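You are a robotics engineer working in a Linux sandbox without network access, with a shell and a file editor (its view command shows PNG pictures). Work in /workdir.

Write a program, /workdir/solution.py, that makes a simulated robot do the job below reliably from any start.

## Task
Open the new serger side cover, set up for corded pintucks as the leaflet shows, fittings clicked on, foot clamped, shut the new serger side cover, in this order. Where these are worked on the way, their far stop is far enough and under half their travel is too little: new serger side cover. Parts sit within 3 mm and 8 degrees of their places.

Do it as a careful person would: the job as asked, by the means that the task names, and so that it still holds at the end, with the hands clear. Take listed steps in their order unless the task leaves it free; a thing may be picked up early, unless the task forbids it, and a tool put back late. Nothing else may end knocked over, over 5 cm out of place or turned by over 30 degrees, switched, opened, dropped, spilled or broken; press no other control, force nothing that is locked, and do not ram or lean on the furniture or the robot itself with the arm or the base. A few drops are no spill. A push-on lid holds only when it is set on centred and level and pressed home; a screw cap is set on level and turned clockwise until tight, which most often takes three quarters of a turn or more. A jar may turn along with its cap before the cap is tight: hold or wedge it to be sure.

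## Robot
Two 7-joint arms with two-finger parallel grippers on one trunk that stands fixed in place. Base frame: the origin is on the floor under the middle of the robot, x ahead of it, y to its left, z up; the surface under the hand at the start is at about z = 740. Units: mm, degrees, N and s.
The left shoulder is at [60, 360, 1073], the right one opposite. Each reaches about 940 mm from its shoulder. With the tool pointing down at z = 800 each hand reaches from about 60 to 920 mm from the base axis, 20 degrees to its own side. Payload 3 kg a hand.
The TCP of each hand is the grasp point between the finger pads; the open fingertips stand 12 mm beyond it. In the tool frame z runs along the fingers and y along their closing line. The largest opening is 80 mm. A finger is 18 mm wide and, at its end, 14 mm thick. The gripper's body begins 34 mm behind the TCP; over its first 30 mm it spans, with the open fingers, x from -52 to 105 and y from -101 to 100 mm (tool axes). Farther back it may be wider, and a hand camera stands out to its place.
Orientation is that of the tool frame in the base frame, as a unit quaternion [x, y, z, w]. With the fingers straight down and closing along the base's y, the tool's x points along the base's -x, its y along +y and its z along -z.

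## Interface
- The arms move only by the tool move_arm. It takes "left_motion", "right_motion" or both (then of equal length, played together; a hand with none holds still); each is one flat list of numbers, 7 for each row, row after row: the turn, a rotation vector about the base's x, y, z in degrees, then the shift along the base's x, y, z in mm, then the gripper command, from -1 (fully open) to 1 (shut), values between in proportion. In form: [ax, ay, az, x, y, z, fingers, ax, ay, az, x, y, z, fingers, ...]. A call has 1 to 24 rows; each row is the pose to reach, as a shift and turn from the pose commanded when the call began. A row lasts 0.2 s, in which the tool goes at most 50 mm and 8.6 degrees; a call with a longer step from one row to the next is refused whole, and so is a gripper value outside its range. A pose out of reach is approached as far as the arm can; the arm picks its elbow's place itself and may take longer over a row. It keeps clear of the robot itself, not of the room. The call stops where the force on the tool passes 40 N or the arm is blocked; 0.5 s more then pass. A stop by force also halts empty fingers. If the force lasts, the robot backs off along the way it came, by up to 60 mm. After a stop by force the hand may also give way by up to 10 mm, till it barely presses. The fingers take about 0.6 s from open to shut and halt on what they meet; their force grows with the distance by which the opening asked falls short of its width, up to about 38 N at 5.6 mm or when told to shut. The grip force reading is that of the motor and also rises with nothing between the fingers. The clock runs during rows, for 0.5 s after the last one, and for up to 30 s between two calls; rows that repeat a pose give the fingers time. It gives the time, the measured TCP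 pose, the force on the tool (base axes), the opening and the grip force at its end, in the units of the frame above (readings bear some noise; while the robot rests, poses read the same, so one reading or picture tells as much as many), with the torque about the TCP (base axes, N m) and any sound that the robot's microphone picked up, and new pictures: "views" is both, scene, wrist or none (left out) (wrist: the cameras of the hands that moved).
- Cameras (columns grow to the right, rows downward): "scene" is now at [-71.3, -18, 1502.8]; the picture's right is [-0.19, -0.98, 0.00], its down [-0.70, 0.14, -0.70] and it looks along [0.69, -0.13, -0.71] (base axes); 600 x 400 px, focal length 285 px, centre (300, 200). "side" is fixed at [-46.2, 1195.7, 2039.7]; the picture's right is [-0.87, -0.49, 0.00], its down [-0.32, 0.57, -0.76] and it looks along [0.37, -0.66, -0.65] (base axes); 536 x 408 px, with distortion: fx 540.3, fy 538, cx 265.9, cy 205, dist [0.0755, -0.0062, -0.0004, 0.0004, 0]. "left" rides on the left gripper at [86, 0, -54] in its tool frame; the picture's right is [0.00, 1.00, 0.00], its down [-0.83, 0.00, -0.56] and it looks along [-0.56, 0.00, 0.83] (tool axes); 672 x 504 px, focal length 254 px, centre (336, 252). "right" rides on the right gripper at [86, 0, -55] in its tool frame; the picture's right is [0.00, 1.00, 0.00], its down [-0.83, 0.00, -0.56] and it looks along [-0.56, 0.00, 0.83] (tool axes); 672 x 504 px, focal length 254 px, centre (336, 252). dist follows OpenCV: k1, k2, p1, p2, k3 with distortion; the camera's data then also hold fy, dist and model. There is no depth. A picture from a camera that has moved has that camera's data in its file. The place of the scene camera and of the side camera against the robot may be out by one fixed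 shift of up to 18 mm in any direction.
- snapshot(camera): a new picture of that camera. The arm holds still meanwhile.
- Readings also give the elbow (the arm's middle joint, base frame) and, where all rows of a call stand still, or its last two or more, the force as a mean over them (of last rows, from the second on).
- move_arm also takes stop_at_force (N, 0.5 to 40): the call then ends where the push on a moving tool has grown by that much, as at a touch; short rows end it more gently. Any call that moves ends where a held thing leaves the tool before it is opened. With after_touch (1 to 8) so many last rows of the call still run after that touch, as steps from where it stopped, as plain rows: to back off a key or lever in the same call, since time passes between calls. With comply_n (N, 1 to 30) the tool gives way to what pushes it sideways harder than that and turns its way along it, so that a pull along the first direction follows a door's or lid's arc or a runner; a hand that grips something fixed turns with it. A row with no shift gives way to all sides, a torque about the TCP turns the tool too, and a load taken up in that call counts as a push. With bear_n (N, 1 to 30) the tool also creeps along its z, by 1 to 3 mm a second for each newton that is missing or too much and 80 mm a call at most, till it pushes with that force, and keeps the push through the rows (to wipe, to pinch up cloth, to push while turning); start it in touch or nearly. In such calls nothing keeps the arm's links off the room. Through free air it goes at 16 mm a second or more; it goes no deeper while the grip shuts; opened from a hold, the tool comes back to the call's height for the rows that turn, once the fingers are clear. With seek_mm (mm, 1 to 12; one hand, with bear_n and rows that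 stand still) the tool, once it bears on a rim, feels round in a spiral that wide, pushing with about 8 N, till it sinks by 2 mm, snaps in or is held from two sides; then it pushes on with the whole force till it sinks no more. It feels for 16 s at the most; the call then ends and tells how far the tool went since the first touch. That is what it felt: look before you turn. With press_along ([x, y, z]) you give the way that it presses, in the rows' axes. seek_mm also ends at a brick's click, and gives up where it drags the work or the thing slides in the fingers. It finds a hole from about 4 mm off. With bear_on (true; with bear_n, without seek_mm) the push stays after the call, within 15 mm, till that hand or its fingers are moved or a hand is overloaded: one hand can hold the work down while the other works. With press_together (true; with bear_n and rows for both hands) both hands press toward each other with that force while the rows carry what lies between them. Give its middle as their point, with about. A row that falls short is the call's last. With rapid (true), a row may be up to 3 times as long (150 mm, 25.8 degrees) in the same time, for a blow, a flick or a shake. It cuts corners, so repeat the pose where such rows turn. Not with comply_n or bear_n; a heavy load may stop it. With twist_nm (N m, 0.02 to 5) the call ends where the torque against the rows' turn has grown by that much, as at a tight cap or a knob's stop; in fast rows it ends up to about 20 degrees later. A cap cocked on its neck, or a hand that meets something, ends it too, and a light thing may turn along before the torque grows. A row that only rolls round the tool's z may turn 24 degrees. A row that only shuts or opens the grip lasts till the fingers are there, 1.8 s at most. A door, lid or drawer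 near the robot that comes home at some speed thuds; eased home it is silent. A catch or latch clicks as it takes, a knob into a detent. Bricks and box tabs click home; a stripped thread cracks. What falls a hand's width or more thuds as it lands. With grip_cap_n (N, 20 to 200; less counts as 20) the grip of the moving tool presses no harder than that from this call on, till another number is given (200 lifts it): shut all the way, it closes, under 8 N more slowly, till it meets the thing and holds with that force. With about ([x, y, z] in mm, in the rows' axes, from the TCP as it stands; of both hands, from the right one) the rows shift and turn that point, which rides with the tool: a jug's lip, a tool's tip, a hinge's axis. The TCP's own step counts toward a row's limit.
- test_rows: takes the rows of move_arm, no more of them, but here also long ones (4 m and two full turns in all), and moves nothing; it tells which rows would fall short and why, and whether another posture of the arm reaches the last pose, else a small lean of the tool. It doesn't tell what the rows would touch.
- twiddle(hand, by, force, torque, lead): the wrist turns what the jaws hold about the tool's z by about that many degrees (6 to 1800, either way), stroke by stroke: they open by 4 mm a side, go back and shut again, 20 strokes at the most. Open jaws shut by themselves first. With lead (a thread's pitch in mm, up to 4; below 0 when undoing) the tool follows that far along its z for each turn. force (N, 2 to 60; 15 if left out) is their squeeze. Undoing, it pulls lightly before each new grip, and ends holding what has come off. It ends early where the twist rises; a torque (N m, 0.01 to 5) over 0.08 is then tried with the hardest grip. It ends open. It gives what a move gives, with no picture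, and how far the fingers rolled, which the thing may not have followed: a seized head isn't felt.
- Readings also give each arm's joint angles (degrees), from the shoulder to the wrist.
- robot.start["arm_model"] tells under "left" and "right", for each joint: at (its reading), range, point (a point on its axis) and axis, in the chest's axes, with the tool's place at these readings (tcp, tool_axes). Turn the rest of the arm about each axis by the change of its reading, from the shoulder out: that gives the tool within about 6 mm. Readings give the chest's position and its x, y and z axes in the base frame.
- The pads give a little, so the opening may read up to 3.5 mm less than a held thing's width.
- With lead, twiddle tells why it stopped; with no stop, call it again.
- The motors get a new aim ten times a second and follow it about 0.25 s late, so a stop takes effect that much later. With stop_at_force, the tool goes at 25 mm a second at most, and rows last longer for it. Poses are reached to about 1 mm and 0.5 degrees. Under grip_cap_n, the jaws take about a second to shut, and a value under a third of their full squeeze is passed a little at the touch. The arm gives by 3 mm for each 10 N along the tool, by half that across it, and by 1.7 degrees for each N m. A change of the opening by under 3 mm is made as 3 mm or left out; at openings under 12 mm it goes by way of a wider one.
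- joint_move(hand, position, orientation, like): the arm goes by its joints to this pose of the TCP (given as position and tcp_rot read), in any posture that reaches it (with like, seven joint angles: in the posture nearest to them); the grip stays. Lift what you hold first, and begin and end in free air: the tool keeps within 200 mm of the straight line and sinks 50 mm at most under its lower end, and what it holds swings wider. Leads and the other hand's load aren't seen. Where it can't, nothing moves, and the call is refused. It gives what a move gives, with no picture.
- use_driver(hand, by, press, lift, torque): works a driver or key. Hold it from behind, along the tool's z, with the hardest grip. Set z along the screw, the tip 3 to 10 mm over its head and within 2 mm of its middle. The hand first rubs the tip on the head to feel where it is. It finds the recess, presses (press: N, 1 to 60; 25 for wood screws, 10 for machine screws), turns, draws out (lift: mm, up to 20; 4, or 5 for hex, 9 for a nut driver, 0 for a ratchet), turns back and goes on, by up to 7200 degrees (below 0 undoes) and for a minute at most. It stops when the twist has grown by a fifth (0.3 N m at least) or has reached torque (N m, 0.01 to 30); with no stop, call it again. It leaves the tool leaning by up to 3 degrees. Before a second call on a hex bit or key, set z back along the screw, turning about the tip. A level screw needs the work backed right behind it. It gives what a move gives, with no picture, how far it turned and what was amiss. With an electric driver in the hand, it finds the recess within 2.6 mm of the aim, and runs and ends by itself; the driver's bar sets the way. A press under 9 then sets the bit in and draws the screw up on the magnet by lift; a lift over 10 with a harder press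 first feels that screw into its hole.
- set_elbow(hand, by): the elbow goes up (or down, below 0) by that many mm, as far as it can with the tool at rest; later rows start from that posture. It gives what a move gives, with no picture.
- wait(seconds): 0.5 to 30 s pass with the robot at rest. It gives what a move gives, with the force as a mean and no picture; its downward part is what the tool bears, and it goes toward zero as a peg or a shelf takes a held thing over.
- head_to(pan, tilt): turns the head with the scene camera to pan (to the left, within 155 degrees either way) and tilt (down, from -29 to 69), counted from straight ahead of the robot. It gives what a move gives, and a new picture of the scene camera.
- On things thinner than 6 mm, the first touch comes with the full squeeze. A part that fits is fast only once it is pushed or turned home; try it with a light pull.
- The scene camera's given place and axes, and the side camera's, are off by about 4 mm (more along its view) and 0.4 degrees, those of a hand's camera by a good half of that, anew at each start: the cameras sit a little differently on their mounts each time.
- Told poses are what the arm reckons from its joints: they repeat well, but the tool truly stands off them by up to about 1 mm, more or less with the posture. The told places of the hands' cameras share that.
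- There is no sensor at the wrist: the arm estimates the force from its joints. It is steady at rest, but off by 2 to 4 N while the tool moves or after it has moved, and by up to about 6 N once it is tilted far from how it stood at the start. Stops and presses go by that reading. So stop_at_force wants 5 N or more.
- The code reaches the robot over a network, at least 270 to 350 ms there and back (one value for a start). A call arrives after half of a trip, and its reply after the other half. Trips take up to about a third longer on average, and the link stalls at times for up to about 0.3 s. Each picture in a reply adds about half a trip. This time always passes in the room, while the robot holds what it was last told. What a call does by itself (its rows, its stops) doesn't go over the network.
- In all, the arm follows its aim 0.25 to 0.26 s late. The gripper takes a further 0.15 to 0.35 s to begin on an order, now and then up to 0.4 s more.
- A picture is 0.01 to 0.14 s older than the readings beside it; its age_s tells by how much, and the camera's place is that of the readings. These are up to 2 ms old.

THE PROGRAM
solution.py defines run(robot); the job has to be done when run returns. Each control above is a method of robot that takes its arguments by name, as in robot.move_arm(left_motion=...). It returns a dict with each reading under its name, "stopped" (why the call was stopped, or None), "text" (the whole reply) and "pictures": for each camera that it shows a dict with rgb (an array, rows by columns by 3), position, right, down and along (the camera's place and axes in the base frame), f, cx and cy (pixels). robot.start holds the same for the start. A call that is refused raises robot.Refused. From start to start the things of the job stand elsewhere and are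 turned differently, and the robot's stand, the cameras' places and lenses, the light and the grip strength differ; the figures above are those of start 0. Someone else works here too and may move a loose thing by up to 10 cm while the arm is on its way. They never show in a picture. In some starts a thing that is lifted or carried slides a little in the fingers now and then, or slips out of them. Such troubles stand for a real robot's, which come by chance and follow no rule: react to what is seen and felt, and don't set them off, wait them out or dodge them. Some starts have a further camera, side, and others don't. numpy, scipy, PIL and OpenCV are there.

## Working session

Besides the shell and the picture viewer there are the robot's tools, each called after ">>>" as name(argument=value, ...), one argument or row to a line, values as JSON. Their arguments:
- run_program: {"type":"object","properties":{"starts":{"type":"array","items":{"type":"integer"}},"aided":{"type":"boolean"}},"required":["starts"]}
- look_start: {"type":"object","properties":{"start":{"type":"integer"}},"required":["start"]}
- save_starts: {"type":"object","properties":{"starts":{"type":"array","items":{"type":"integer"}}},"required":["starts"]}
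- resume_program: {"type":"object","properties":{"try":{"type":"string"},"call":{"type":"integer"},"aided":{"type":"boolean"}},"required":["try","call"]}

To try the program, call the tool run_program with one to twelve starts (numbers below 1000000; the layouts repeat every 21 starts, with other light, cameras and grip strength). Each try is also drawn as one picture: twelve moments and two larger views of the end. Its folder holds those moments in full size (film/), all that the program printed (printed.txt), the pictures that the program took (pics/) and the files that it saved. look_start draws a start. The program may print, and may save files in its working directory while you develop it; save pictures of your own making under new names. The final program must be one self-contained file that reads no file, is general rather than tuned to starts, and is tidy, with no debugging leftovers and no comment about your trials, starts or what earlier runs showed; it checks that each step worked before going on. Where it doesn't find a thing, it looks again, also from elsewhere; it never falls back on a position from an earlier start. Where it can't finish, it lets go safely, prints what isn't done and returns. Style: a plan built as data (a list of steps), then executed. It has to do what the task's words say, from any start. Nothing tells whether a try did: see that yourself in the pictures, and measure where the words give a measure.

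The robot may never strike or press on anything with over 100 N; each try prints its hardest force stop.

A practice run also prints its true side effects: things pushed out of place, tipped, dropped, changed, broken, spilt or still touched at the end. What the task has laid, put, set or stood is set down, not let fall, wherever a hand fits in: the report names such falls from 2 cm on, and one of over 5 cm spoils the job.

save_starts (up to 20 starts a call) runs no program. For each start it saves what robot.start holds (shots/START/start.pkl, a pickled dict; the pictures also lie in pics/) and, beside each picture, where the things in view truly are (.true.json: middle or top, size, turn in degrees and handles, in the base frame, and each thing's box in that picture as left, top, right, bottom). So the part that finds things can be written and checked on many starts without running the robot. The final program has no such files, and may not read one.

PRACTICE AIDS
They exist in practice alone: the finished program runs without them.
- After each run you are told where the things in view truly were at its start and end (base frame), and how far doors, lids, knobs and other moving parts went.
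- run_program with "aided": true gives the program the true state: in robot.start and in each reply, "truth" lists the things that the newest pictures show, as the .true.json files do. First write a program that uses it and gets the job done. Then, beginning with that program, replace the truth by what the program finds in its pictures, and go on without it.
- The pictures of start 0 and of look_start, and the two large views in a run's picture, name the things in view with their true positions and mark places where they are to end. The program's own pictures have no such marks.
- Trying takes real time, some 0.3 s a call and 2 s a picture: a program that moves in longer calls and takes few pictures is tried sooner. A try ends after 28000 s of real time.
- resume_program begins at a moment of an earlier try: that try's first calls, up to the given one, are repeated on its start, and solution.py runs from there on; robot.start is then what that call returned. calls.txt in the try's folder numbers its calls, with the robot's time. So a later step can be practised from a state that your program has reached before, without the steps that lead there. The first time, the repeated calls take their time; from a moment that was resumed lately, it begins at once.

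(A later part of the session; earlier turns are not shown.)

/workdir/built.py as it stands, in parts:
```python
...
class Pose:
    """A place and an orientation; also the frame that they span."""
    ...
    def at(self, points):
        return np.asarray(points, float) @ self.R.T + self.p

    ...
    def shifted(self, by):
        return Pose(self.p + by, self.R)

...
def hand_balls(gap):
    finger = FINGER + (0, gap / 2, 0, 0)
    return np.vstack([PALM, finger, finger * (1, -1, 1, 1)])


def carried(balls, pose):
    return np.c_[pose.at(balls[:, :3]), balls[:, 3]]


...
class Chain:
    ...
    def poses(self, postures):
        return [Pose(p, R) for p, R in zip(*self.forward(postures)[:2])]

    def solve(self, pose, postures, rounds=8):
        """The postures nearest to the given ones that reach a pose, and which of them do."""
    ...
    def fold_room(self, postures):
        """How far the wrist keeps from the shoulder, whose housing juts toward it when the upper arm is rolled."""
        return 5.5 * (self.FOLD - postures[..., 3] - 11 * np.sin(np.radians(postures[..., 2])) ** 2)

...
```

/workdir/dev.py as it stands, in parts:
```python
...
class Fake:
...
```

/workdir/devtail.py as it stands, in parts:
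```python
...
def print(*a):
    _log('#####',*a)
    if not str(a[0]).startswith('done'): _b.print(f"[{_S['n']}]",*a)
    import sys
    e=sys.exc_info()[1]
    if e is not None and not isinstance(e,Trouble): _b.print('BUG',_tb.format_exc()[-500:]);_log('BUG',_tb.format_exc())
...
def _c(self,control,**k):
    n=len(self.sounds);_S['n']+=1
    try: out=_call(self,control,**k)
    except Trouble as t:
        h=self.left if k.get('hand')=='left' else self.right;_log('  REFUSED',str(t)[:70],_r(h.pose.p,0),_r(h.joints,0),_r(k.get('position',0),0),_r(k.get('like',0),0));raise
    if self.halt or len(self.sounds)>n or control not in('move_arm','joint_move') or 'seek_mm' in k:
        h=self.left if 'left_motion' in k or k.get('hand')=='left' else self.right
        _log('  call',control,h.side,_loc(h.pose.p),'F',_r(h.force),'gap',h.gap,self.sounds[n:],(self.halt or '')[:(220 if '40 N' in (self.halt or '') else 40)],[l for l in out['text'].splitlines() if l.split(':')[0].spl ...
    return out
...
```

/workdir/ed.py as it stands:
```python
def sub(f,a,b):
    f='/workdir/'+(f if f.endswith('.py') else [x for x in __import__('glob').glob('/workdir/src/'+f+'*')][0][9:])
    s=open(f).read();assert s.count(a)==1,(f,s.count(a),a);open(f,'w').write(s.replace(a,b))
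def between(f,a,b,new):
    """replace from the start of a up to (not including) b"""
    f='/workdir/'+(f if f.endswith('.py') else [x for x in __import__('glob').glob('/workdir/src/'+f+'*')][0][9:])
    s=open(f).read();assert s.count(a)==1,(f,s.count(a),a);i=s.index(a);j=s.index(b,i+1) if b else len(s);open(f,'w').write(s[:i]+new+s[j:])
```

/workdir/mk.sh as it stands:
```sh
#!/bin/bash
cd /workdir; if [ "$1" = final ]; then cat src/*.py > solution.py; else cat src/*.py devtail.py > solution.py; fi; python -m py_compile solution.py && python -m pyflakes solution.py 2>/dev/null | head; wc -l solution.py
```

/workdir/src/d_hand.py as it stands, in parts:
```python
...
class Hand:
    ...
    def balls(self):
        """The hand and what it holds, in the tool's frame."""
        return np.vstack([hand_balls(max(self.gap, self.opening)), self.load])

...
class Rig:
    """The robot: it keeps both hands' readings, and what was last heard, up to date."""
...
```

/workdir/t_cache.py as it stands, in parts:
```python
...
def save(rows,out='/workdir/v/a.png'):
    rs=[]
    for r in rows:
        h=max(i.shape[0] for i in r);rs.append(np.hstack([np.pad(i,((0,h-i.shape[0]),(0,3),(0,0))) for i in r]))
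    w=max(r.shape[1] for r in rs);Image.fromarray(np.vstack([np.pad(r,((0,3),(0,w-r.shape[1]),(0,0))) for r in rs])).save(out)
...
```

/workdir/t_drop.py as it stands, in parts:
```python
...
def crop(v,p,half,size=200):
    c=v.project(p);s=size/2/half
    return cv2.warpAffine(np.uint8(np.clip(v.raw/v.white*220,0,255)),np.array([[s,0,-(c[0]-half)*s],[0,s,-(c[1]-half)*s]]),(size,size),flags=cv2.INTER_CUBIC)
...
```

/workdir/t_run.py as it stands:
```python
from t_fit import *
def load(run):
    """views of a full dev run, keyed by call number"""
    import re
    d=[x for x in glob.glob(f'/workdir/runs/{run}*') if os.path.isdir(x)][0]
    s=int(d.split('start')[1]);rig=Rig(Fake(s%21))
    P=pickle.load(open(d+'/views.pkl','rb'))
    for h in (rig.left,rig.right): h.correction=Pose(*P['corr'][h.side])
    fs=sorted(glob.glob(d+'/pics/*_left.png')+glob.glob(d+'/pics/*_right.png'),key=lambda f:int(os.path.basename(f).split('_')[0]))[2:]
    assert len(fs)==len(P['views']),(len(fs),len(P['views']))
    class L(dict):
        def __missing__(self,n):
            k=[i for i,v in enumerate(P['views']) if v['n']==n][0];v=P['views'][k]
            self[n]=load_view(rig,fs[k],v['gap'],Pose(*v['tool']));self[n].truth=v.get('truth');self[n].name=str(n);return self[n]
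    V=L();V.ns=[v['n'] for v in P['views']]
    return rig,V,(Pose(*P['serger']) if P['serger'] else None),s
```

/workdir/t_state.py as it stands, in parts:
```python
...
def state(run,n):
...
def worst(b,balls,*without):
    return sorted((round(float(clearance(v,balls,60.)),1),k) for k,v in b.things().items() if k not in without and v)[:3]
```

```bash
cd /workdir && export OMP_NUM_THREADS=1 && cat > t_hops.py <<'E'
from t_run import *
import sys
rows=[]
for d in sorted(glob.glob(f'runs/{sys.argv[1]}_*')):
    P=pickle.load(open(d+'/views.pkl','rb'));s=int(d.split('start')[1]);rig=Rig(Fake(s%21))
    for h in P['hops']:
        if not h['ok']: rows.append((d,h,None,None));continue
        c=getattr(rig,h['side']).chain
        a=c.poses(np.linspace(h['q0'],h['like'],9));b=c.poses(np.linspace(h['q0'],h['q1'],9));B=hand_balls(80)[::7,:3]
        dev=max(np.linalg.norm(p.at(B)-q.at(B),axis=1).max() for p,q in zip(a,b))
        rows.append((d,h,dev,np.abs(h['q1']-h['like']).max()))
ok=[r for r in rows if r[2] is not None]
print(len(rows),'hops',len(rows)-len(ok),'refused')
dev=np.array([r[2] for r in ok]);dq=np.array([r[3] for r in ok])
print('dev pct',np.percentile(dev,[50,90,99,100]).round(1),'dq',np.percentile(dq,[50,90,99,100]).round(1))
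for d,h,v,q in sorted(ok,key=lambda r:-r[2])[:8]: print(d[5:],h['n'],h['side'],round(v,1),'room',round(h['room']),h['q0'].round().tolist(),h['like'].round().tolist(),h['q1'].round().tolist(),round(h['t1']-h['t0'],1))
L=np.array([np.abs(r[1]['q1']-r[1]['q0']).max() for r in ok]);T=np.array([r[1]['t1']-r[1]['t0'] for r in ok])
for lo in range(0,70,10):
    m=(L>=lo)&(L<lo+10)
    if m.any(): print(lo,m.sum(),np.percentile(T[m],[0,25,50,75,90,100]).round(1))
E
python t_hops.py 064
```

```text
1517 hops 3 refused
dev pct [ 1.1  1.8  5.4 49.1] dq [ 1.1  4.1 13.7 64.4]
064_start157 514 right 49.1 room 40 [19.0, -40.0, -8.0, 141.0, -132.0, 19.0, 38.0] [78.0, -67.0, -47.0, 147.0, -134.0, 56.0, 1.0] [55.0, -48.0, -35.0, 143.0, -132.0, 37.0, 18.0] 2.8
064_start149 454 right 31.4 room 39 [84.0, -38.0, -74.0, 117.0, -14.0, 27.0, -99.0] [120.0, -55.0, -81.0, 104.0, 3.0, 5.0, -145.0] [118.0, -30.0, -91.0, 97.0, 68.0, 19.0, -188.0] 3.1
064_start146 514 right 27.7 room 40 [59.0, -36.0, -31.0, 131.0, -119.0, 45.0, -30.0] [89.0, -69.0, -61.0, 132.0, -135.0, 29.0, -12.0] [78.0, -51.0, -58.0, 128.0, -145.0, 17.0, 14.0] 2.0
064_start157 515 right 20.4 room 23 [55.0, -48.0, -35.0, 143.0, -132.0, 37.0, 18.0] [83.0, -65.0, -55.0, 145.0, -140.0, 56.0, 3.0] [59.0, -42.0, -40.0, 141.0, -138.0, 37.0, 26.0] 1.4
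064_start168 265 right 15.8 room 40 [52.0, 53.0, -55.0, 62.0, 32.0, 86.0, 106.0] [41.0, 71.0, -76.0, 26.0, 55.0, 90.0, 106.0] [40.0, 68.0, -66.0, 26.0, 44.0, 88.0, 107.0] 3.8
064_start168 475 right 10.5 room 40 [26.0, -25.0, 6.0, 133.0, -102.0, 51.0, 22.0] [84.0, -42.0, -39.0, 135.0, -121.0, 78.0, 13.0] [79.0, -39.0, -36.0, 135.0, -119.0, 75.0, 15.0] 3.3
064_start146 516 right 10.4 room 23 [78.0, -51.0, -58.0, 128.0, -144.0, 17.0, 13.0] [98.0, -69.0, -69.0, 126.0, -146.0, 30.0, -7.0] [94.0, -58.0, -70.0, 124.0, -150.0, 24.0, 7.0] 1.9
064_start149 343 right 9.2 room 38 [33.0, 28.0, -58.0, 100.0, 60.0, 115.0, 89.0] [47.0, 55.0, -73.0, 54.0, 89.0, 85.0, 98.0] [46.0, 53.0, -68.0, 54.0, 83.0, 82.0, 98.0] 2.3
0 188 [1.  1.2 1.3 1.3 1.5 3.6]
10 281 [ 1.2  1.4  1.5  1.8  2.3 12.5]
20 287 [ 1.4  1.7  1.8  2.   2.7 22.4]
30 212 [1.7 1.9 2.  2.2 3.1 7.5]
40 165 [ 1.9  2.1  2.2  2.5  3.1 13.3]
50 363 [ 2.1  2.4  2.5  2.7  3.1 32.6]
60 17 [2.4 2.4 2.5 2.6 3.2 4. ]
```

```bash
cd /workdir && grep -n "stopped\|trouble" runs/064_start149/log.txt | cut -c1-170 | tail -32; cat runs/064_start149/printed.txt | head; cat runs/058_start155/printed.txt runs/059_start155/printed.txt | cut -c1-300 | head -20
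```

```text
40:[63 t143]   call move_arm left [-71.2, -70.5, 869.9] F [-0.7, -0.1, 1.0] gap 17.8 [] stopped in row 8 (left hand): the force  
63:[99 t213]   call move_arm left [-114.5, -119.2, 872.6] F [-0.6, 0.4, 0.2] gap 8.9 [] stopped in row 8 (left hand): the force  
80:[131 t281]   call move_arm right [-82.5, -69.7, 869.7] F [0.4, -2.0, 2.7] gap 29.6 [] stopped in row 9 (right hand): the force 
99:[171 t360]   call move_arm right [-48.4, -71.3, 869.6] F [1.7, -0.7, 2.6] gap 30.3 [] stopped in row 9 (right hand): the force 
112:[198 t406]   call move_arm right [-112.4, -122.6, 875.7] F [0.1, -1.8, 3.2] gap 14.4 [] stopped in row 8 (right hand): the force 
116:[204 t418]   call move_arm right [-76.0, -70.7, 871.7] F [1.6, -0.8, 1.8] gap 9.6 [] stopped in row 7 (right hand): the force 
121:[209 t427]   call move_arm right [-74.1, -70.9, 879.9] F [1.4, -1.3, 2.0] gap 0.0 [] stopped in row 9 (right hand): the force 
122:[210 t429]   call move_arm right [-74.5, -70.0, 879.6] F [2.2, -0.8, 1.7] gap 0.0 [] stopped in row 6 (right hand): the force 
143:[239 t511]   call move_arm right [152.2, -257.2, 993.1] F [2.8, 1.2, 1.6] gap 25.5 [] stopped in row 19 (right hand): the forc 
161:[265 t566]   call move_arm right [152.4, -186.5, 982.8] F [-1.4, 1.2, 1.1] gap 27.8 [] stopped in row 19 (right hand): the forc 
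178:[291 t619]   call move_arm right [148.1, -334.9, 1049.9] F [4.8, 0.9, -0.6] gap 27.4 [] stopped in row 1 (right hand): the force 
179:[292 t620]   call move_arm right [147.7, -334.6, 1048.7] F [1.8, 0.3, 3.7] gap 27.4 [] stopped in row 3 (right hand): the force 
180:[293 t622]   call move_arm right [146.4, -335.0, 1047.1] F [-4.7, -4.3, 3.3] gap 27.4 [] stopped in row 3 (right hand): the force 
181:[294 t623]   call move_arm right [147.1, -334.4, 1046.6] F [-1.2, -2.9, 2.3] gap 27.4 [] stopped in row 2 (right hand): the force 
185:[296 t631]   call move_arm right [149.6, -334.6, 982.2] F [-2.6, -0.2, 1.9] gap 27.8 [] stopped in row 2 (right hand): it sank a ['the right tool went since the first
186:[297 t632]   call move_arm right [148.9, -335.3, 982.6] F [-2.7, -1.3, 1.3] gap 27.4 [] stopped in row 2 (right hand): the force 
207:[325 t695]   call move_arm right [151.6, -257.2, 1039.8] F [3.0, 0.4, 3.9] gap 39.6 [] stopped in row 18 (right hand): the forc 
230:[349 t755]   call move_arm right [152.2, -187.4, 1040.3] F [-1.9, -2.4, 1.3] gap 40.0 [] stopped in row 18 (right hand): the forc 
260:[390 t846]   call move_arm right [-154.7, -326.1, 817.9] F [1.6, -0.3, -0.3] gap 54.0 [] stopped in row 4 (right hand): the force 
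261:[391 t848]   call move_arm right [-153.7, -325.4, 813.4] F [2.8, 1.6, 1.5] gap 54.0 [] stopped in row 3 (right hand): the force 
267:[404 t878]   call move_arm right [54.7, -342.6, 982.8] F [-0.6, -2.1, 2.7] gap 41.1 [] stopped in row 19 (right hand): the forc 
285:[427 t921]   call move_arm right [55.1, -339.9, 1004.6] F [1.3, -2.2, 1.8] gap 19.2 [] stopped in row 10 (right hand): the forc 
311:[462 t1002]   call move_arm right [94.1, -342.8, 1314.4] F [3.4, -1.6, 0.5] gap 8.1 [] stopped in row 5 (right hand): the force 
312:[463 t1005]   call move_arm right [93.5, -342.8, 1283.8] F [3.0, -1.8, 0.6] gap 8.1 [] stopped in row 11 (right hand): the forc 
328:[481 t1044]   call move_arm right [93.4, -278.1, 1302.1] F [2.7, 0.5, 3.7] gap 0.0 [] stopped in row 9 (right hand): the force 
329:[482 t1046]   call move_arm right [93.1, -277.4, 1302.0] F [3.0, 1.4, 4.1] gap 0.0 [] stopped in row 7 (right hand): the force 
calls 517 cpu 164
{'name': 'corded tuck foot', 'centre': [464.0, 43.0, 859.0], 'size': [19.0, 42.0, 8.0], 'yaw': -70.0, 'tilt': 0, 'foot_top_z': [855.0, 863.0]}
{'name': 'cone holder', 'centre': [483.0, -253.0, 762.0], 'size': [50.0, 50.0, 44.0], 'yaw': -81.0, 'tilt': 0, 'foot_top_z': [740.0, 784.0]}
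{'name': 'serger cone', 'centre': [715.0, -272.0, 796.0], 'size': [55.0, 55.0, 112.0], 'yaw': -107.0, 'tilt': 0, 'foot_top_z': [740.0, 852.0]}
{'name': 'cone holder', 'centre': [583.0, -369.0, 762.0], 'size': [50.0, 50.0, 44.0], 'yaw': -78.0, 'tilt': 0, 'foot_top_z': [740.0, 784.0]}
{'name': 'serger cone', 'centre': [683.0, -437.0, 796.0], 'size': [55.0, 55.0, 112.0], 'yaw': -125.0, 'tilt': 0, 'foot_top_z': [740.0, 852.0]}
{'name': 'cone holder', 'centre': [574.0, -490.0, 762.0], 'size': [50.0, 50.0, 44.0], 'yaw': -100.0, 'tilt': 0, 'foot_top_z': [740.0, 784.0]}
{'name': 'serger cone', 'centre': [618.0, -278.0, 796.0], 'size': [55.0, 55.0, 112.0], 'yaw': -65.0, 'tilt': 0, 'foot_top_z': [740.0, 852.0]}
{'name': 'cord reel', 'centre': [483.0, -172.0, 758.0], 'size': [42.0, 42.0, 36.0], 'yaw': -74.0, 'tilt': 0, 'foot_top_z': [740.0, 776.0]}
{'name': 'pintuck guide', 'centre': [399.0, -30.0, 862.0], 'size': [30.0, 12.0, 15.0], 'yaw': -22.0, 'tilt': 0, 'foot_top_z': [855.0, 870.0]}
{'name': 'reel cap', 'centre': [340.0, -354.0, 746.0], 'size': [34.0, 34.0, 12.0], 'yaw': -93.0, 'tilt': 0, 'foot_top_z': [740.0, 752.0]}
{'name': 'thread bar', 'centre': [934.0, -251.0, 840.0], 'size': [260.0, 27.0, 176.0], 'yaw': -154.0, 'tilt': 1, 'foot_top_z': [750.0, 929.0]}
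{'name': 'new serger presser foot lever', 'centre': [446.0, 150.0, 900.0], 'handles': [[442.0, 149.0, 894.0]], 'moves': 'turns', 'axis': [0.34, -0.94, 0.0], 'pivot': [455.0, 154.0, 912.0], 'now': 50.0, 'shut_open': [0.0, 50.0]}
{'name': 'new serger presser bar', 'centre': [500.0, 57.0, 892.0], 'moves': 'slides', 'axis': [0.0, 0.0, -1.0], 'now': 6.6, 'shut_open': [0.0, 7.0]}
{'name': 'new serger side cover', 'centre': [429.0, 81.0, 809.0], 'handles': [[437.0, 116.0, 841.0]], 'moves': 'turns', 'axis': [-0.94, -0.34, 0.0], 'pivot': [468.0, 120.0, 758.0], 'now': -0.0, 'shut_open': [0.0, 55.0]}
{'name': 'corded tuck foot', 'centre': [464.0, 43.0, 859.0], 'size': [19.0, 42.0, 8.0], 'yaw': -70.0, 'tilt': 0, 'foot_top_z': [855.0, 863.0]}
{'name': 'cone holder', 'centre': [676.0, -3.0, 971.0], 'size': [50.0, 50.0, 44.0], 'yaw': 80.0, 'tilt': 0, 'foot_top_z': [949.0, 993.0]}
{'name': 'serger cone', 'centre': [675.0, -3.0, 1009.0], 'size': [55.0, 55.0, 112.0], 'yaw': -172.0, 'tilt': 0, 'foot_top_z': [953.0, 1065.0]}
{'name': 'cone holder', 'centre': [721.0, -144.0, 971.0], 'size': [50.0, 50.0, 44.0], 'yaw': 12.0, 'tilt': 0, 'foot_top_z': [949.0, 993.0]}
{'name': 'serger cone', 'centre': [699.0, -72.0, 1009.0], 'size': [55.0, 55.0, 112.0], 'yaw': -105.0, 'tilt': 0, 'foot_top_z': [953.0, 1065.0]}
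{'name': 'cone holder', 'centre': [700.0, -71.0, 971.0], 'size': [50.0, 50.0, 44.0], 'yaw': 85.0, 'tilt': 0, 'foot_top_z': [949.0, 993.0]}
```

```bash
cd /workdir && sed -n '165,190p;248,266p;298,315p' runs/064_start149/log.txt | cut -c1-215
```

```text
[268 t571]   look right [152.8, -186.7, 1037.6] az 230 tilt -10 gap 38.5
[268 t571]   measure follow_up holder 2 True [153.4, -186.5, 949.0] yaw -150.0 lean 0 by [0.3, 0.3, 0.0] [0.91]
[268 t571] ##### done: put a cone holder on the left pin
[268 t571]   move holder 3 right tilt -10 -10 az 65 200 room 12 7 [0.0, 0.0, 160.0] pin 2 [147.7, -335.0, 949.0] yaw -180.0 lean 0 offset 0.0 [0.0, 0.0, 0.0] 4s
[273 t586]   look right [-77.4, -412.9, 923.4] az 65 tilt -10 gap 38.5
[275 t589]   look right [-77.8, -412.8, 828.7] az 65 tilt -10 gap 38.5
[275 t589]   measure approach holder 3 True [-78.0, -413.0, 740.0] yaw 45.0 lean 0 by [-0.3, 0.5, 0.0] [0.95]
[275 t589]   measure approach holder 3 True [-78.0, -413.0, 740.0] yaw 45.0 lean 0 by [0.0, -0.0, 0.0] [0.97, 0.95]
[278 t595]   touch short 0.4 [-77.9, -412.7, 773.6]
[279 t597]   grip (0,) 27.4
[279 t597]   HOLD holder 3 27.4
[287 t614]   carried 73 top 1063 edge 246
[288 t615]   look right [147.0, -334.5, 1053.0] az 200 tilt -10 gap 27.4
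[291 t619]   call move_arm right [148.1, -334.9, 1049.9] F [4.8, 0.9, -0.6] gap 27.4 [] stopped in row 1 (right hand): the force 
[292 t620]   call move_arm right [147.7, -334.6, 1048.7] F [1.8, 0.3, 3.7] gap 27.4 [] stopped in row 3 (right hand): the force 
[293 t622]   call move_arm right [146.4, -335.0, 1047.1] F [-4.7, -4.3, 3.3] gap 27.4 [] stopped in row 3 (right hand): the force 
[294 t623]   call move_arm right [147.1, -334.4, 1046.6] F [-1.2, -2.9, 2.3] gap 27.4 [] stopped in row 2 (right hand): the force 
[294 t623]   touch short 67.2 [147.1, -334.4, 1046.6]
[294 t623]   set_down height 64.2
[295 t624]   look right [147.9, -334.0, 1046.2] az 199 tilt -8 gap 27.4
[296 t631]   call move_arm right [149.6, -334.6, 982.2] F [-2.6, -0.2, 1.9] gap 27.8 [] stopped in row 2 (right hand): it sank a ['the right tool went since the first touch: [2.7, -0.4, -64.1]']
[297 t632]   call move_arm right [148.9, -335.3, 982.6] F [-2.7, -1.3, 1.3] gap 27.4 [] stopped in row 2 (right hand): the force 
[297 t632]   touch short 3.4 [148.9, -335.3, 982.6]
[297 t632]   feel_in height 0.2
[298 t634]   grip (39,) 38.5
[300 t637]   look right [148.9, -335.1, 1037.1] az 196 tilt -6 gap 38.5
[376 t811]   touch short 3.0 [146.9, -336.0, 1040.9]
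[376 t811]   set_down height 0.0
[377 t813]   grip (51,) 51.1
[379 t816]   look right [146.5, -335.5, 1095.6] az 75 tilt 30 gap 51.1
[379 t816]   measure follow_up blue cone True [147.8, -335.3, 953.0] yaw 55.0 lean 0 by [0.2, -0.3, 0.0] [0.93]
[379 t816] ##### done: put the blue cone on the right pin
[379 t816]   move reel right tilt -60 -60 az 125 -70 room 12 6 [0.0, 0.0, 160.0] pin 3 [54.7, -339.8, 949.0] yaw -90.0 lean 0 offset 0.0 [0.0, 0.0, 0.0] 11s
[380 t829]   grip (53,) 54.0
[385 t838]   look right [-154.4, -327.0, 923.8] az 125 tilt -60 gap 54.0
[387 t842]   look right [-154.1, -327.4, 829.0] az 125 tilt -60 gap 54.0
[387 t842]   measure approach reel True [-154.4, -328.5, 740.0] yaw 105.0 lean 0 by [-1.1, 0.5, 0.0] [1.0]
[387 t842]   measure approach reel True [-154.4, -328.5, 740.0] yaw 105.0 lean 0 by [0.0, 0.1, 0.0] [1.0, 1.0]
[390 t846]   call move_arm right [-154.7, -326.1, 817.9] F [1.6, -0.3, -0.3] gap 54.0 [] stopped in row 4 (right hand): the force 
[391 t848]   call move_arm right [-153.7, -325.4, 813.4] F [2.8, 1.6, 1.5] gap 54.0 [] stopped in row 3 (right hand): the force 
[392 t850]   touch short 0.4 [-154.8, -325.7, 773.8]
[393 t853]   grip (0,) 41.1
[393 t853]   HOLD reel 41.1
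[400 t869]   carried 73 top 1064 edge 144
[401 t870]   look right [54.4, -343.0, 1054.1] az -70 tilt -60 gap 41.1
[444 t948]   measure approach bar True [140.3, -579.1, 750.0] yaw 6.6 lean 0 by [4.0, 2.5, -0.2] [0.68]
[444 t948]   measure approach bar True [140.3, -579.2, 749.9] yaw 6.6 lean 0 by [0.0, -0.1, -0.1] [0.79, 0.65]
[447 t954]   touch short 0.5 [77.5, -583.8, 924.7]
[448 t956]   grip (0,) 7.8
[448 t956]   HOLD bar 7.8
[449 t959]   plan right [95.4, -342.3, 1338.3] az -102 tilt -118 (116, np.int64(116)) 20.6s [11.0, 36.0, -9.0, 98.0, -130.0, 52.0, 61.0]
[451 t984]   HOP OFF right [25.0, 11.0, -16.0, 121.0, -112.0, 56.0, 38.0] -> [48.0, -10.0, -39.0, 120.0, -68.0, 42.0, -23.0] like [52.0, -10.0, -42.0, 120.0, -69.0, 43.0, -22.0] room 40
[454 t990]   HOP OFF right [84.0, -38.0, -74.0, 117.0, -14.0, 27.0, -99.0] -> [118.0, -30.0, -91.0, 97.0, 68.0, 19.0, -188.0] like [120.0, -55.0, -81.0, 104.0, 3.0, 5.0, -145.0] room 39
[455 t992]   carried 116 top 1342 edge 280
[455 t992]   ROUTE END right [126.0, -37.0, -91.0, 94.0, 69.0, 13.0, -197.0] planned [126.0, -58.0, -82.0, 101.0, 6.0, 1.0, -153.0]
[456 t993]   look right [94.9, -342.1, 1338.3] az 160 tilt -20 gap 8.1
[456 t993]   SLID in hand [0.5, 0.0, 0.1] [0.0, 0.0, 0.0]
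[459 t998]   look right [94.3, -341.9, 1325.8] az 186 tilt -47 gap 8.1
[462 t1002]   call move_arm right [94.1, -342.8, 1314.4] F [3.4, -1.6, 0.5] gap 8.1 [] stopped in row 5 (right hand): the force 
[463 t1005]   call move_arm right [93.5, -342.8, 1283.8] F [3.0, -1.8, 0.6] gap 8.1 [] stopped in row 11 (right hand): the forc 
[463 t1005]   touch short 7.5 [93.5, -342.8, 1283.8]
[463 t1005]   set_down height 0.5
[464 t1007]   grip (26,) 25.9
```

```bash
cd /workdir && grep -v "s move_arm$\|s joint_move$" runs/064_start149/calls.txt | head; grep -h "40 N" runs/05[247]_*/log.txt | cut -c1-330 | head -8; grep -c "call " runs/064_start149/log.txt;  grep "call " runs/064_start149/log.txt | grep -v "stopped in row" | cut -c1-200; sed -n '108,124p' runs/064_start149/log.txt | cut -c1-200
```

```text
[636 t1362]   call move_arm right [-209.0, -642.3, 762.3] F [1.6, 0.5, 3.0] gap 8.0 [] stopped in row 3 (right hand): the force on the tool passed its limit at 40 N (the readings are from after the stop); the commanded pose is now the measured one 
[194 t420]   plan right [-114.4, -121.8, 901.0] az 69 tilt 40 None 0.1s [31.0, -19.0, 10.0, 163.0, 5.0, 35.0, 16.0]
[198 t427]   plan right [-114.6, -121.7, 901.0] az 69 tilt 40 None 0.1s [31.0, -19.0, 10.0, 163.0, 5.0, 35.0, 16.0]
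[202 t433]   plan right [-114.6, -121.7, 901.0] az 69 tilt 40 None 0.1s [31.0, -19.0, 10.0, 163.0, 5.0, 35.0, 16.0]
[206 t440]   plan right [-114.5, -121.8, 901.0] az 69 tilt 40 None 0.1s [31.0, -19.0, 10.0, 163.0, 5.0, 35.0, 16.0]
[210 t447]   plan right [-114.6, -121.7, 901.0] az 69 tilt 40 None 0.1s [31.0, -19.0, 10.0, 163.0, 5.0, 35.0, 16.0]
[214 t453]   plan right [-114.6, -121.7, 901.0] az 69 tilt 40 None 0.1s [31.0, -19.0, 10.0, 163.0, 5.0, 35.0, 16.0]
[218 t460]   plan right [-114.5, -121.8, 901.0] az 69 tilt 40 None 0.1s [31.0, -19.0, 10.0, 163.0, 5.0, 35.0, 16.0]
31
[156 t332]   call move_arm left [-26.8, 47.3, 916.7] F [-1.6, 0.1, 0.4] gap 0.0 ['heard: click']  
[214 t435]   call move_arm right [-74.3, -70.6, 878.3] F [-0.3, -0.4, 18.5] gap 0.0 ['heard: snap']  
[431 t927]   call move_arm right [54.9, -339.4, 1003.3] F [-5.1, -1.4, 17.1] gap 19.2 ['heard: snap']  
[487 t1054]   call move_arm right [91.1, -276.6, 1301.0] F [3.8, 0.6, 18.6] gap 0.0 ['heard: snap']  
[512 t1104]   call move_arm left [-30.9, 14.7, 835.9] F [-7.4, -1.1, 3.7] gap 40.0 ['heard: click']  
[188 t387]   look right [-115.0, -70.4, 924.8] az 20 tilt 0 gap 79.9
[188 t387]   plate [0.4, -0.4, -0.3] yaw 0.0 lean 0
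[188 t387]   at plate guide [-114.6, -117.8, 855.0] -41.4
[189 t389]   grip (14,) 14.4
[198 t406]   call move_arm right [-112.4, -122.6, 875.7] F [0.1, -1.8, 3.2] gap 14.4 [] stopped in row 8 (right hand): the force 
[198 t406]   touch short 4.0 [-112.4, -122.6, 875.7]
[200 t409]   grip (0,) 9.6
[200 t409]   HOLD guide 9.6
[204 t418]   call move_arm right [-76.0, -70.7, 871.7] F [1.6, -0.8, 1.8] gap 9.6 [] stopped in row 7 (right hand): the force 
[204 t418]   touch short 4.4 [-76.0, -70.7, 871.7]
[204 t418]   set_down height 1.4
[205 t420]   grip (15,) 14.4
[207 t423]   grip (0,) 0.0
[209 t427]   call move_arm right [-74.1, -70.9, 879.9] F [1.4, -1.3, 2.0] gap 0.0 [] stopped in row 9 (right hand): the force 
[210 t429]   call move_arm right [-74.5, -70.0, 879.6] F [2.2, -0.8, 1.7] gap 0.0 [] stopped in row 6 (right hand): the force 
[210 t429]   touch short 5.3 [-74.5, -70.0, 879.6]
[214 t435]   call move_arm right [-74.3, -70.6, 878.3] F [-0.3, -0.4, 18.5] gap 0.0 ['heard: snap']  
```

```bash
cd /workdir && export OMP_NUM_THREADS=1 && ls runs/064_start149/*.b64 | tr '\n' ' ' | sed 's/runs\/064_start149\///g'; python - <<'E'
from t_state import *
j=state('064_start149',379);b=j.bench;F=b.serger
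P=pickle.load(open('runs/064_start149/views.pkl','rb'))
v=[v for v in P['views'] if v['n']==387][0];T=Pose(*v['tool'])
h=[h for h in P['hops'] if h['n']<=387][-1];q=h['q1'];print(h['n'],q.round())
c=j.right.chain
for dz in (0,-6,-11,-16,-25,-40,-55):
    p=T.shifted(dz*Z);q=c.solve(p,q[None],30)[0][0]
    print(dz,q.round(),worst(b,carried(hand_balls(54),p),'reel'),worst(b,c.balls(q))[:2],round(float(c.fold_room(q))))
print(T.p,T.R.round(2))
for t in v['truth']: print(t['name'],t['centre'],end='; ')
E
ls runs/064_start149/pics | tail -30 | tr '\n' ' '
```

```text
state_0.b64 state_102.b64 state_115.b64 state_147.b64 state_159.b64 state_186.b64 state_217.b64 state_242.b64 state_268.b64 state_30.b64 state_300.b64 state_328.b64 state_352.b64 state_379.b64 state_407.b64 state_435.b64 state_466.b64 state_475.b64 state_501.b64 state_514.b64 state_66.b64 386 [ 28.  24.   2. 134. -83.  62. -25.]
0 [ 28.  24.   2. 134. -83.  62. -25.] [(20.4, 'door handle'), (25.5, 'pillar'), (29.0, 'bed')] [(60.0, 'bar'), (60.0, 'bed')] 202
-6 [ 28.  25.   2. 134. -83.  61. -24.] [(22.1, 'door handle'), (25.1, 'bed'), (25.5, 'pillar')] [(60.0, 'bar'), (60.0, 'bed')] 204
-11 [ 28.  26.   2. 134. -83.  61. -24.] [(21.7, 'bed'), (24.3, 'door handle'), (25.5, 'pillar')] [(60.0, 'bar'), (60.0, 'bed')] 206
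-16 [ 28.  27.   2. 133. -84.  61. -23.] [(18.8, 'bed'), (25.5, 'pillar'), (27.1, 'door handle')] [(60.0, 'bar'), (60.0, 'bed')] 208
-25 [ 28.  28.   2. 133. -84.  61. -22.] [(15.2, 'bed'), (25.5, 'pillar'), (33.1, 'door handle')] [(60.0, 'bar'), (60.0, 'bed')] 211
-40 [ 28.  30.   2. 132. -85.  61. -21.] [(14.4, 'bed'), (25.5, 'pillar'), (26.4, 'table')] [(60.0, 'bar'), (60.0, 'bed')] 217
-55 [ 29.  33.   2. 130. -86.  61. -19.] [(11.4, 'table'), (14.4, 'bed'), (25.4, 'cap')] [(60.0, 'bar'), (60.0, 'bed')] 223
[ 535.4 -239.9  829. ] [[ 0.28 -0.82  0.5 ]
 [-0.41 -0.57 -0.71]
 [ 0.87 -0.   -0.5 ]]
new serger side cover [511.0, 129.0, 806.0]; corded tuck foot [564.0, 43.0, 859.0]; cone holder [822.0, -143.0, 971.0]; serger cone [776.0, -2.0, 1009.0]; cone holder [800.0, -71.0, 971.0]; serger cone [801.0, -72.0, 1009.0]; cone holder [776.0, -2.0, 971.0]; serger cone [821.0, -145.0, 1009.0]; cord reel [535.0, -242.0, 758.0]; pintuck guide [520.0, 32.0, 856.0]; reel cap [440.0, -235.0, 746.0]; thread bar [932.0, -354.0, 840.0]; tape measure [490.0, -190.0, 740.0]; new serger threading door [624.0, -131.0, 850.0]; new serger differential feed lever [665.0, -185.0, 811.0]; new serger hem selector [621.0, -132.0, 964.0]; 450_right.json 450_right.png 456_right.json 456_right.png 463_right.json 463_right.png 465_right.json 465_right.png 474_right.json 474_right.png 485_right.json 485_right.png 493_right.json 493_right.png 495_right.json 495_right.png 508_right.json 508_right.png 511_right.json 511_right.png 518_right.json 518_right.png 524_right.json 524_right.png 527_right.json 527_right.png 551_right.json 551_right.png 554_right.json 554_right.png 
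```

```bash
cd /workdir && grep -c REFUSED runs/064_start149/log.txt; sed -n '387,393p' runs/064_start149/calls.txt; cp solution.py /tmp/sol_dev.py; cat > solution.py <<'E'
def run(robot):
    print(robot.start.get('stopped'), robot.start['right_position'], robot.start['right_contact_force'])
    for k in range(14):
        r = robot.move_arm(right_motion=[0,0,0,0,0,-2,-0.325]*3, **({'views':'both'} if k in (4,) else {}))
        print(r['stopped'], r['right_position'], r['right_contact_force'], r['right_moment'])
E
```

```text
1
387 843.3 s move_arm
388 844.5 s move_arm
389 846.2 s move_arm
390 847.8 s move_arm
391 850.4 s move_arm
392 852.6 s move_arm
393 856.5 s move_arm
```

>>> resume_program(
  try="064_start149",
  call=390,
)

```text
start 149: the program ran to its end; ended at 868 s after 14 calls; force stops 1, the hardest at 66 N; side effects: none; picture: runs/065_start149/film.png
truly, at the start (base frame, mm): new serger side cover middle [529.0, 81.0, 809.0], turned to -0.0 degrees (shut 0.0, open 55.0); corded tuck foot middle [741.0, 295.0, 764.0], turned -105.0 degrees; cone holder middle [636.0, -295.0, 762.0], turned -71.0 degrees; serger cone middle [708.0, -381.0, 796.0], turned -90.0 degrees; cone holder middle [631.0, -380.0, 762.0], turned -81.0 degrees; serger cone middle [715.0, -494.0, 796.0], turned -101.0 degrees; cone holder middle [558.0, -476.0, 762.0], turned -114.0 degrees; serger cone middle [822.0, -224.0, 796.0], turned -102.0 degrees; cord reel middle [535.0, -242.0, 758.0], turned -83.0 degrees; pintuck guide middle [732.0, 244.0, 763.0], turned -105.0 degrees; reel cap middle [440.0, -235.0, 746.0], turned -88.0 degrees; thread bar middle [927.0, -356.0, 840.0], turned -154.0 degrees; new serger stitch length dial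 middle [672.0, -183.0, 962.0], turned to 90.0 degrees (shut 0.0, open 180.0); new serger presser foot lever middle [541.0, 148.0, 912.0], turned to 0.0 degrees (shut 0.0, open 50.0); new serger hem selector middle [621.0, -132.0, 964.0], slid to -0.0 (shut 0.0, open 14.0); new serger speed slider middle [576.0, 0.0, 959.0], slid to 0.0 (shut 0.0, open 20.0)
truly, at the end (base frame, mm): new serger side cover middle [511.0, 129.0, 806.0], turned to 55.0 degrees (shut 0.0, open 55.0); corded tuck foot middle [564.0, 43.0, 859.0], turned -69.0 degrees; cone holder middle [822.0, -143.0, 971.0], turned 62.0 degrees; serger cone middle [776.0, -3.0, 1009.0], turned 130.0 degrees; cone holder middle [800.0, -71.0, 971.0], turned -166.0 degrees; serger cone middle [801.0, -71.0, 1009.0], turned -151.0 degrees; cone holder middle [776.0, -2.0, 971.0], turned 62.0 degrees; serger cone middle [821.0, -143.0, 1009.0], turned -113.0 degrees; cord reel middle [535.0, -242.0, 758.0], turned -83.0 degrees; pintuck guide middle [520.0, 32.0, 856.0], turned -70.0 degrees; reel cap middle [440.0, -235.0, 746.0], turned -88.0 degrees; thread bar middle [930.0, -354.0, 840.0], turned -153.0 degrees; tape measure middle [490.0, -190.0, 740.0], its own corners [[518.0, -940.0, 740.0], [478.0, 560.0, 740.0], [462.0, 560.0, 740.0], [502.0, -940.0, 740.0]], 100% lying open; new serger differential feed lever middle [665.0, -185.0, 811.0], turned to -0.0 degrees (shut -15.0, open 38.0); new serger threading door middle [624.0, -131.0, 850.0], turned to -0.0 degrees (shut 0.0, open 85.0); new serger hem selector middle [621.0, -132.0, 964.0], slid to -0.0 (shut 0.0, open 14.0)
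truly, parts that move: new serger side cover turns from 0 (shut) to 55 (open) degrees: -0 at the start, -0 to 55 on the way, 55 at the end; new serger stitch length dial turns from 0 (shut) to 180 (open) degrees: 90 at the start, 90 to 90 on the way, 90 at the end; new serger presser foot lever turns from 0 (shut) to 50 (open) degrees: 0 at the start, 0 to 50 on the way, 50 at the end; new serger hem selector slides from 0 (shut) to 14 (open) mm: -0 at the start, -0 to -0 on the way, -0 at the end; new serger speed slider slides from 0 (shut) to 20 (open) mm: 0 at the start, 0 to 0 on the way, 0 at the end; new serger threading door turns from 0 (shut) to 85 (open) degrees: -0 at the start, -0 to -0 on the way, -0 at the end; new serger needle bar slides from 0 (shut) to 14 (open) mm: -0 at the start, -0 to -0 on the way, -0 at the end; new serger presser bar slides from 0 (shut) to 7 (open) mm: 0 at the start, 0 to 6.6 on the way, 6.5 at the end
stopped in row 4 (right hand): the force on the tool changed by as much as was asked; the commanded pose now lies on the row's line, as far along as the tool got [536.3, -235.9, 807.0] [2.5, 1.3, 1.2]
None [536.1, -235.5, 805.7] [3.1, 0.8, 4.4] [0.77, 0.23, -0.19]
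None [536.3, -236.5, 803.2] [2.0, -1.5, 4.0] [0.8, 0.19, -0.12]
None [536.6, -236.1, 801.8] [3.0, -2.3, 4.5] [0.83, 0.3, -0.11]
None [536.5, -236.6, 799.8] [2.3, -3.1, 6.2] [1.05, 0.18, -0.06]
None [536.9, -237.0, 797.8] [2.1, -4.1, 4.1] [0.81, 0.16, -0.09]
None [536.8, -236.7, 795.3] [2.4, -3.0, 2.8] [0.72, -0.02, -0.04]
None [536.1, -236.0, 793.0] [2.2, -1.5, 1.6] [0.45, 0.02, -0.3]
None [536.0, -235.9, 791.0] [3.2, 0.7, 2.7] [0.48, 0.07, -0.37]
None [536.0, -235.7, 789.4] [2.7, 0.7, 2.9] [0.44, 0.11, -0.24]
None [536.0, -235.9, 787.6] [1.9, -0.1, 3.4] [0.38, 0.14, -0.04]
None [536.1, -235.9, 785.4] [1.8, 1.3, 3.4] [0.26, 0.12, -0.2]
None [536.1, -235.9, 783.6] [1.6, 1.8, 1.8] [0.26, 0.05, -0.24]
None [536.0, -235.9, 781.3] [1.8, 2.2, 2.4] [0.32, 0.08, -0.14]
None [536.0, -235.7, 779.3] [2.0, 2.3, 2.6] [0.34, 0.2, -0.13]
```

```bash
cd /workdir && cp /tmp/sol_dev.py solution.py && ls runs/065_start149/pics runs/065_start149/film | tr '\n' ' '; python - <<'E'
from PIL import Image
import glob
im=Image.open('/workdir/runs/065_start149/film.png');print(im.size)
w,h=im.size;im.crop((0,int(h*0.55),w,h)).save('/workdir/v/f065.png')
E
```

```text
runs/065_start149/film: 00_0s.png 01_27s.png 02_91s.png 03_116s.png 04_164s.png 05_208s.png 06_289s.png 07_357s.png 08_519s.png 09_647s.png 10_844s.png 11_868s.png  runs/065_start149/pics: 445_right.json 445_right.png 445_scene.json 445_scene.png (1280, 1000)
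```

View /workdir/v/f065.png

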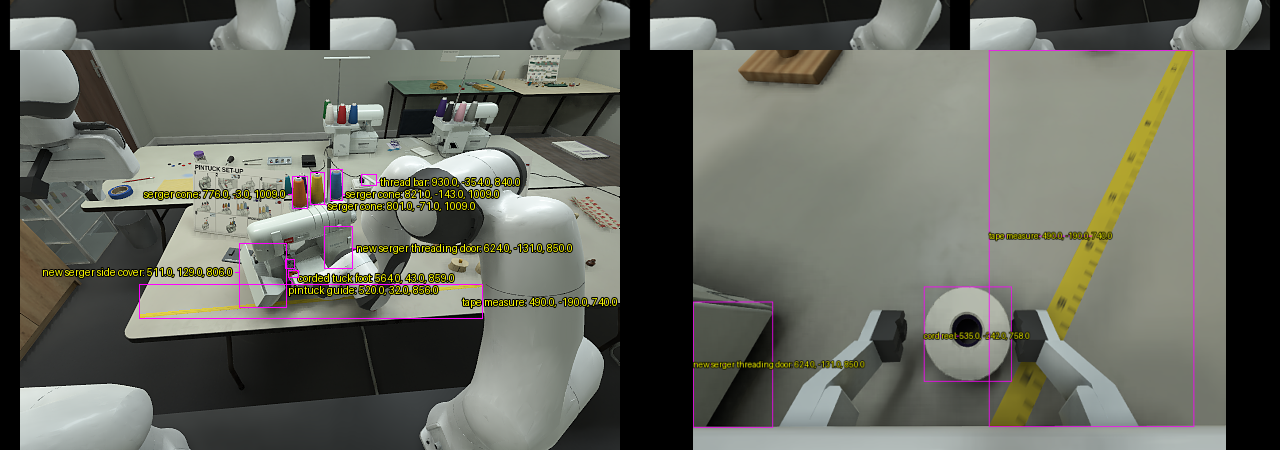

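```bash
cd /workdir && python - <<'E'
from ed import *
sub('devtail.py',"(self.halt or '')[:(220 if '40 N' in (self.halt or '') else 40)]","(self.halt or '')[:(100 if 'its limit' in (self.halt or '') else 40)]")
E
./mk.sh
```

```text
2639 solution.py
```

>>> run_program(
  starts=[149],
  aided=true,
)

```text
start 149: the program ran to its end; ended at 1264 s after 597 calls; force stops 4, the hardest at 96 N; side effects: none; picture: runs/066_start149/film.png
truly, at the start (base frame, mm): new serger side cover middle [529.0, 81.0, 809.0], turned to -0.0 degrees (shut 0.0, open 55.0); corded tuck foot middle [741.0, 295.0, 764.0], turned -105.0 degrees; cone holder middle [636.0, -295.0, 762.0], turned -71.0 degrees; serger cone middle [708.0, -381.0, 796.0], turned -90.0 degrees; cone holder middle [631.0, -380.0, 762.0], turned -81.0 degrees; serger cone middle [715.0, -494.0, 796.0], turned -101.0 degrees; cone holder middle [558.0, -476.0, 762.0], turned -114.0 degrees; serger cone middle [822.0, -224.0, 796.0], turned -102.0 degrees; cord reel middle [535.0, -242.0, 758.0], turned -83.0 degrees; pintuck guide middle [732.0, 244.0, 763.0], turned -105.0 degrees; reel cap middle [440.0, -235.0, 746.0], turned -88.0 degrees; thread bar middle [927.0, -356.0, 840.0], turned -154.0 degrees; new serger stitch length dial middle [672.0, -183.0, 962.0], turned to 90.0 degrees (shut 0.0, open 180.0); new serger presser foot lever middle [541.0, 148.0, 912.0], turned to 0.0 degrees (shut 0.0, open 50.0); new serger hem selector middle [621.0, -132.0, 964.0], slid to -0.0 (shut 0.0, open 14.0); new serger speed slider middle [576.0, 0.0, 959.0], slid to 0.0 (shut 0.0, open 20.0)
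truly, at the end (base frame, mm): new serger side cover middle [529.0, 81.0, 809.0], turned to 0.0 degrees (shut 0.0, open 55.0); corded tuck foot middle [564.0, 43.0, 859.0], turned -70.0 degrees; cone holder middle [821.0, -144.0, 971.0], turned 11.0 degrees; serger cone middle [775.0, -1.0, 1009.0], turned 130.0 degrees; cone holder middle [800.0, -70.0, 971.0], turned -166.0 degrees; serger cone middle [801.0, -71.0, 1009.0], turned -151.0 degrees; cone holder middle [775.0, -2.0, 971.0], turned 62.0 degrees; serger cone middle [822.0, -144.0, 1009.0], turned -117.0 degrees; cord reel middle [736.0, -180.0, 967.0], turned 82.0 degrees; pintuck guide middle [520.0, 32.0, 856.0], turned -69.0 degrees; reel cap middle [735.0, -180.0, 991.0], turned -57.0 degrees; thread bar middle [737.0, -72.0, 1198.0], turned -71.0 degrees
truly, parts that move: new serger side cover turns from 0 (shut) to 55 (open) degrees: -0 at the start, -0 to 55 on the way, 0 at the end; new serger stitch length dial turns from 0 (shut) to 180 (open) degrees: 90 at the start, 90 to 90 on the way, 90 at the end; new serger presser foot lever turns from 0 (shut) to 50 (open) degrees: 0 at the start, 0 to 50 on the way, 50 at the end; new serger hem selector slides from 0 (shut) to 14 (open) mm: -0 at the start, -0 to -0 on the way, -0 at the end; new serger speed slider slides from 0 (shut) to 20 (open) mm: 0 at the start, 0 to 0 on the way, 0 at the end; new serger threading door turns from 0 (shut) to 85 (open) degrees: -0 at the start, -0 to -0 on the way, -0 at the end; new serger needle bar slides from 0 (shut) to 14 (open) mm: -0 at the start, -0 to -0 on the way, -0 at the end; new serger presser bar slides from 0 (shut) to 7 (open) mm: 0 at the start, 0 to 6.5 on the way, 6.5 at the end
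[300] trouble: put a cone holder on the right pin: the holder 3 doesn't go down on its pin
[320] trouble: put a cone holder on the right pin: no longer in its place: holder 3
[340] trouble: put a cone holder on the right pin: the right hand was stopped: stopped in row 2 (right hand): the force on the tool passed its limit at 42 N (the readings are from after the stop); the commanded pose is now the measured one
calls 597 cpu 168
```

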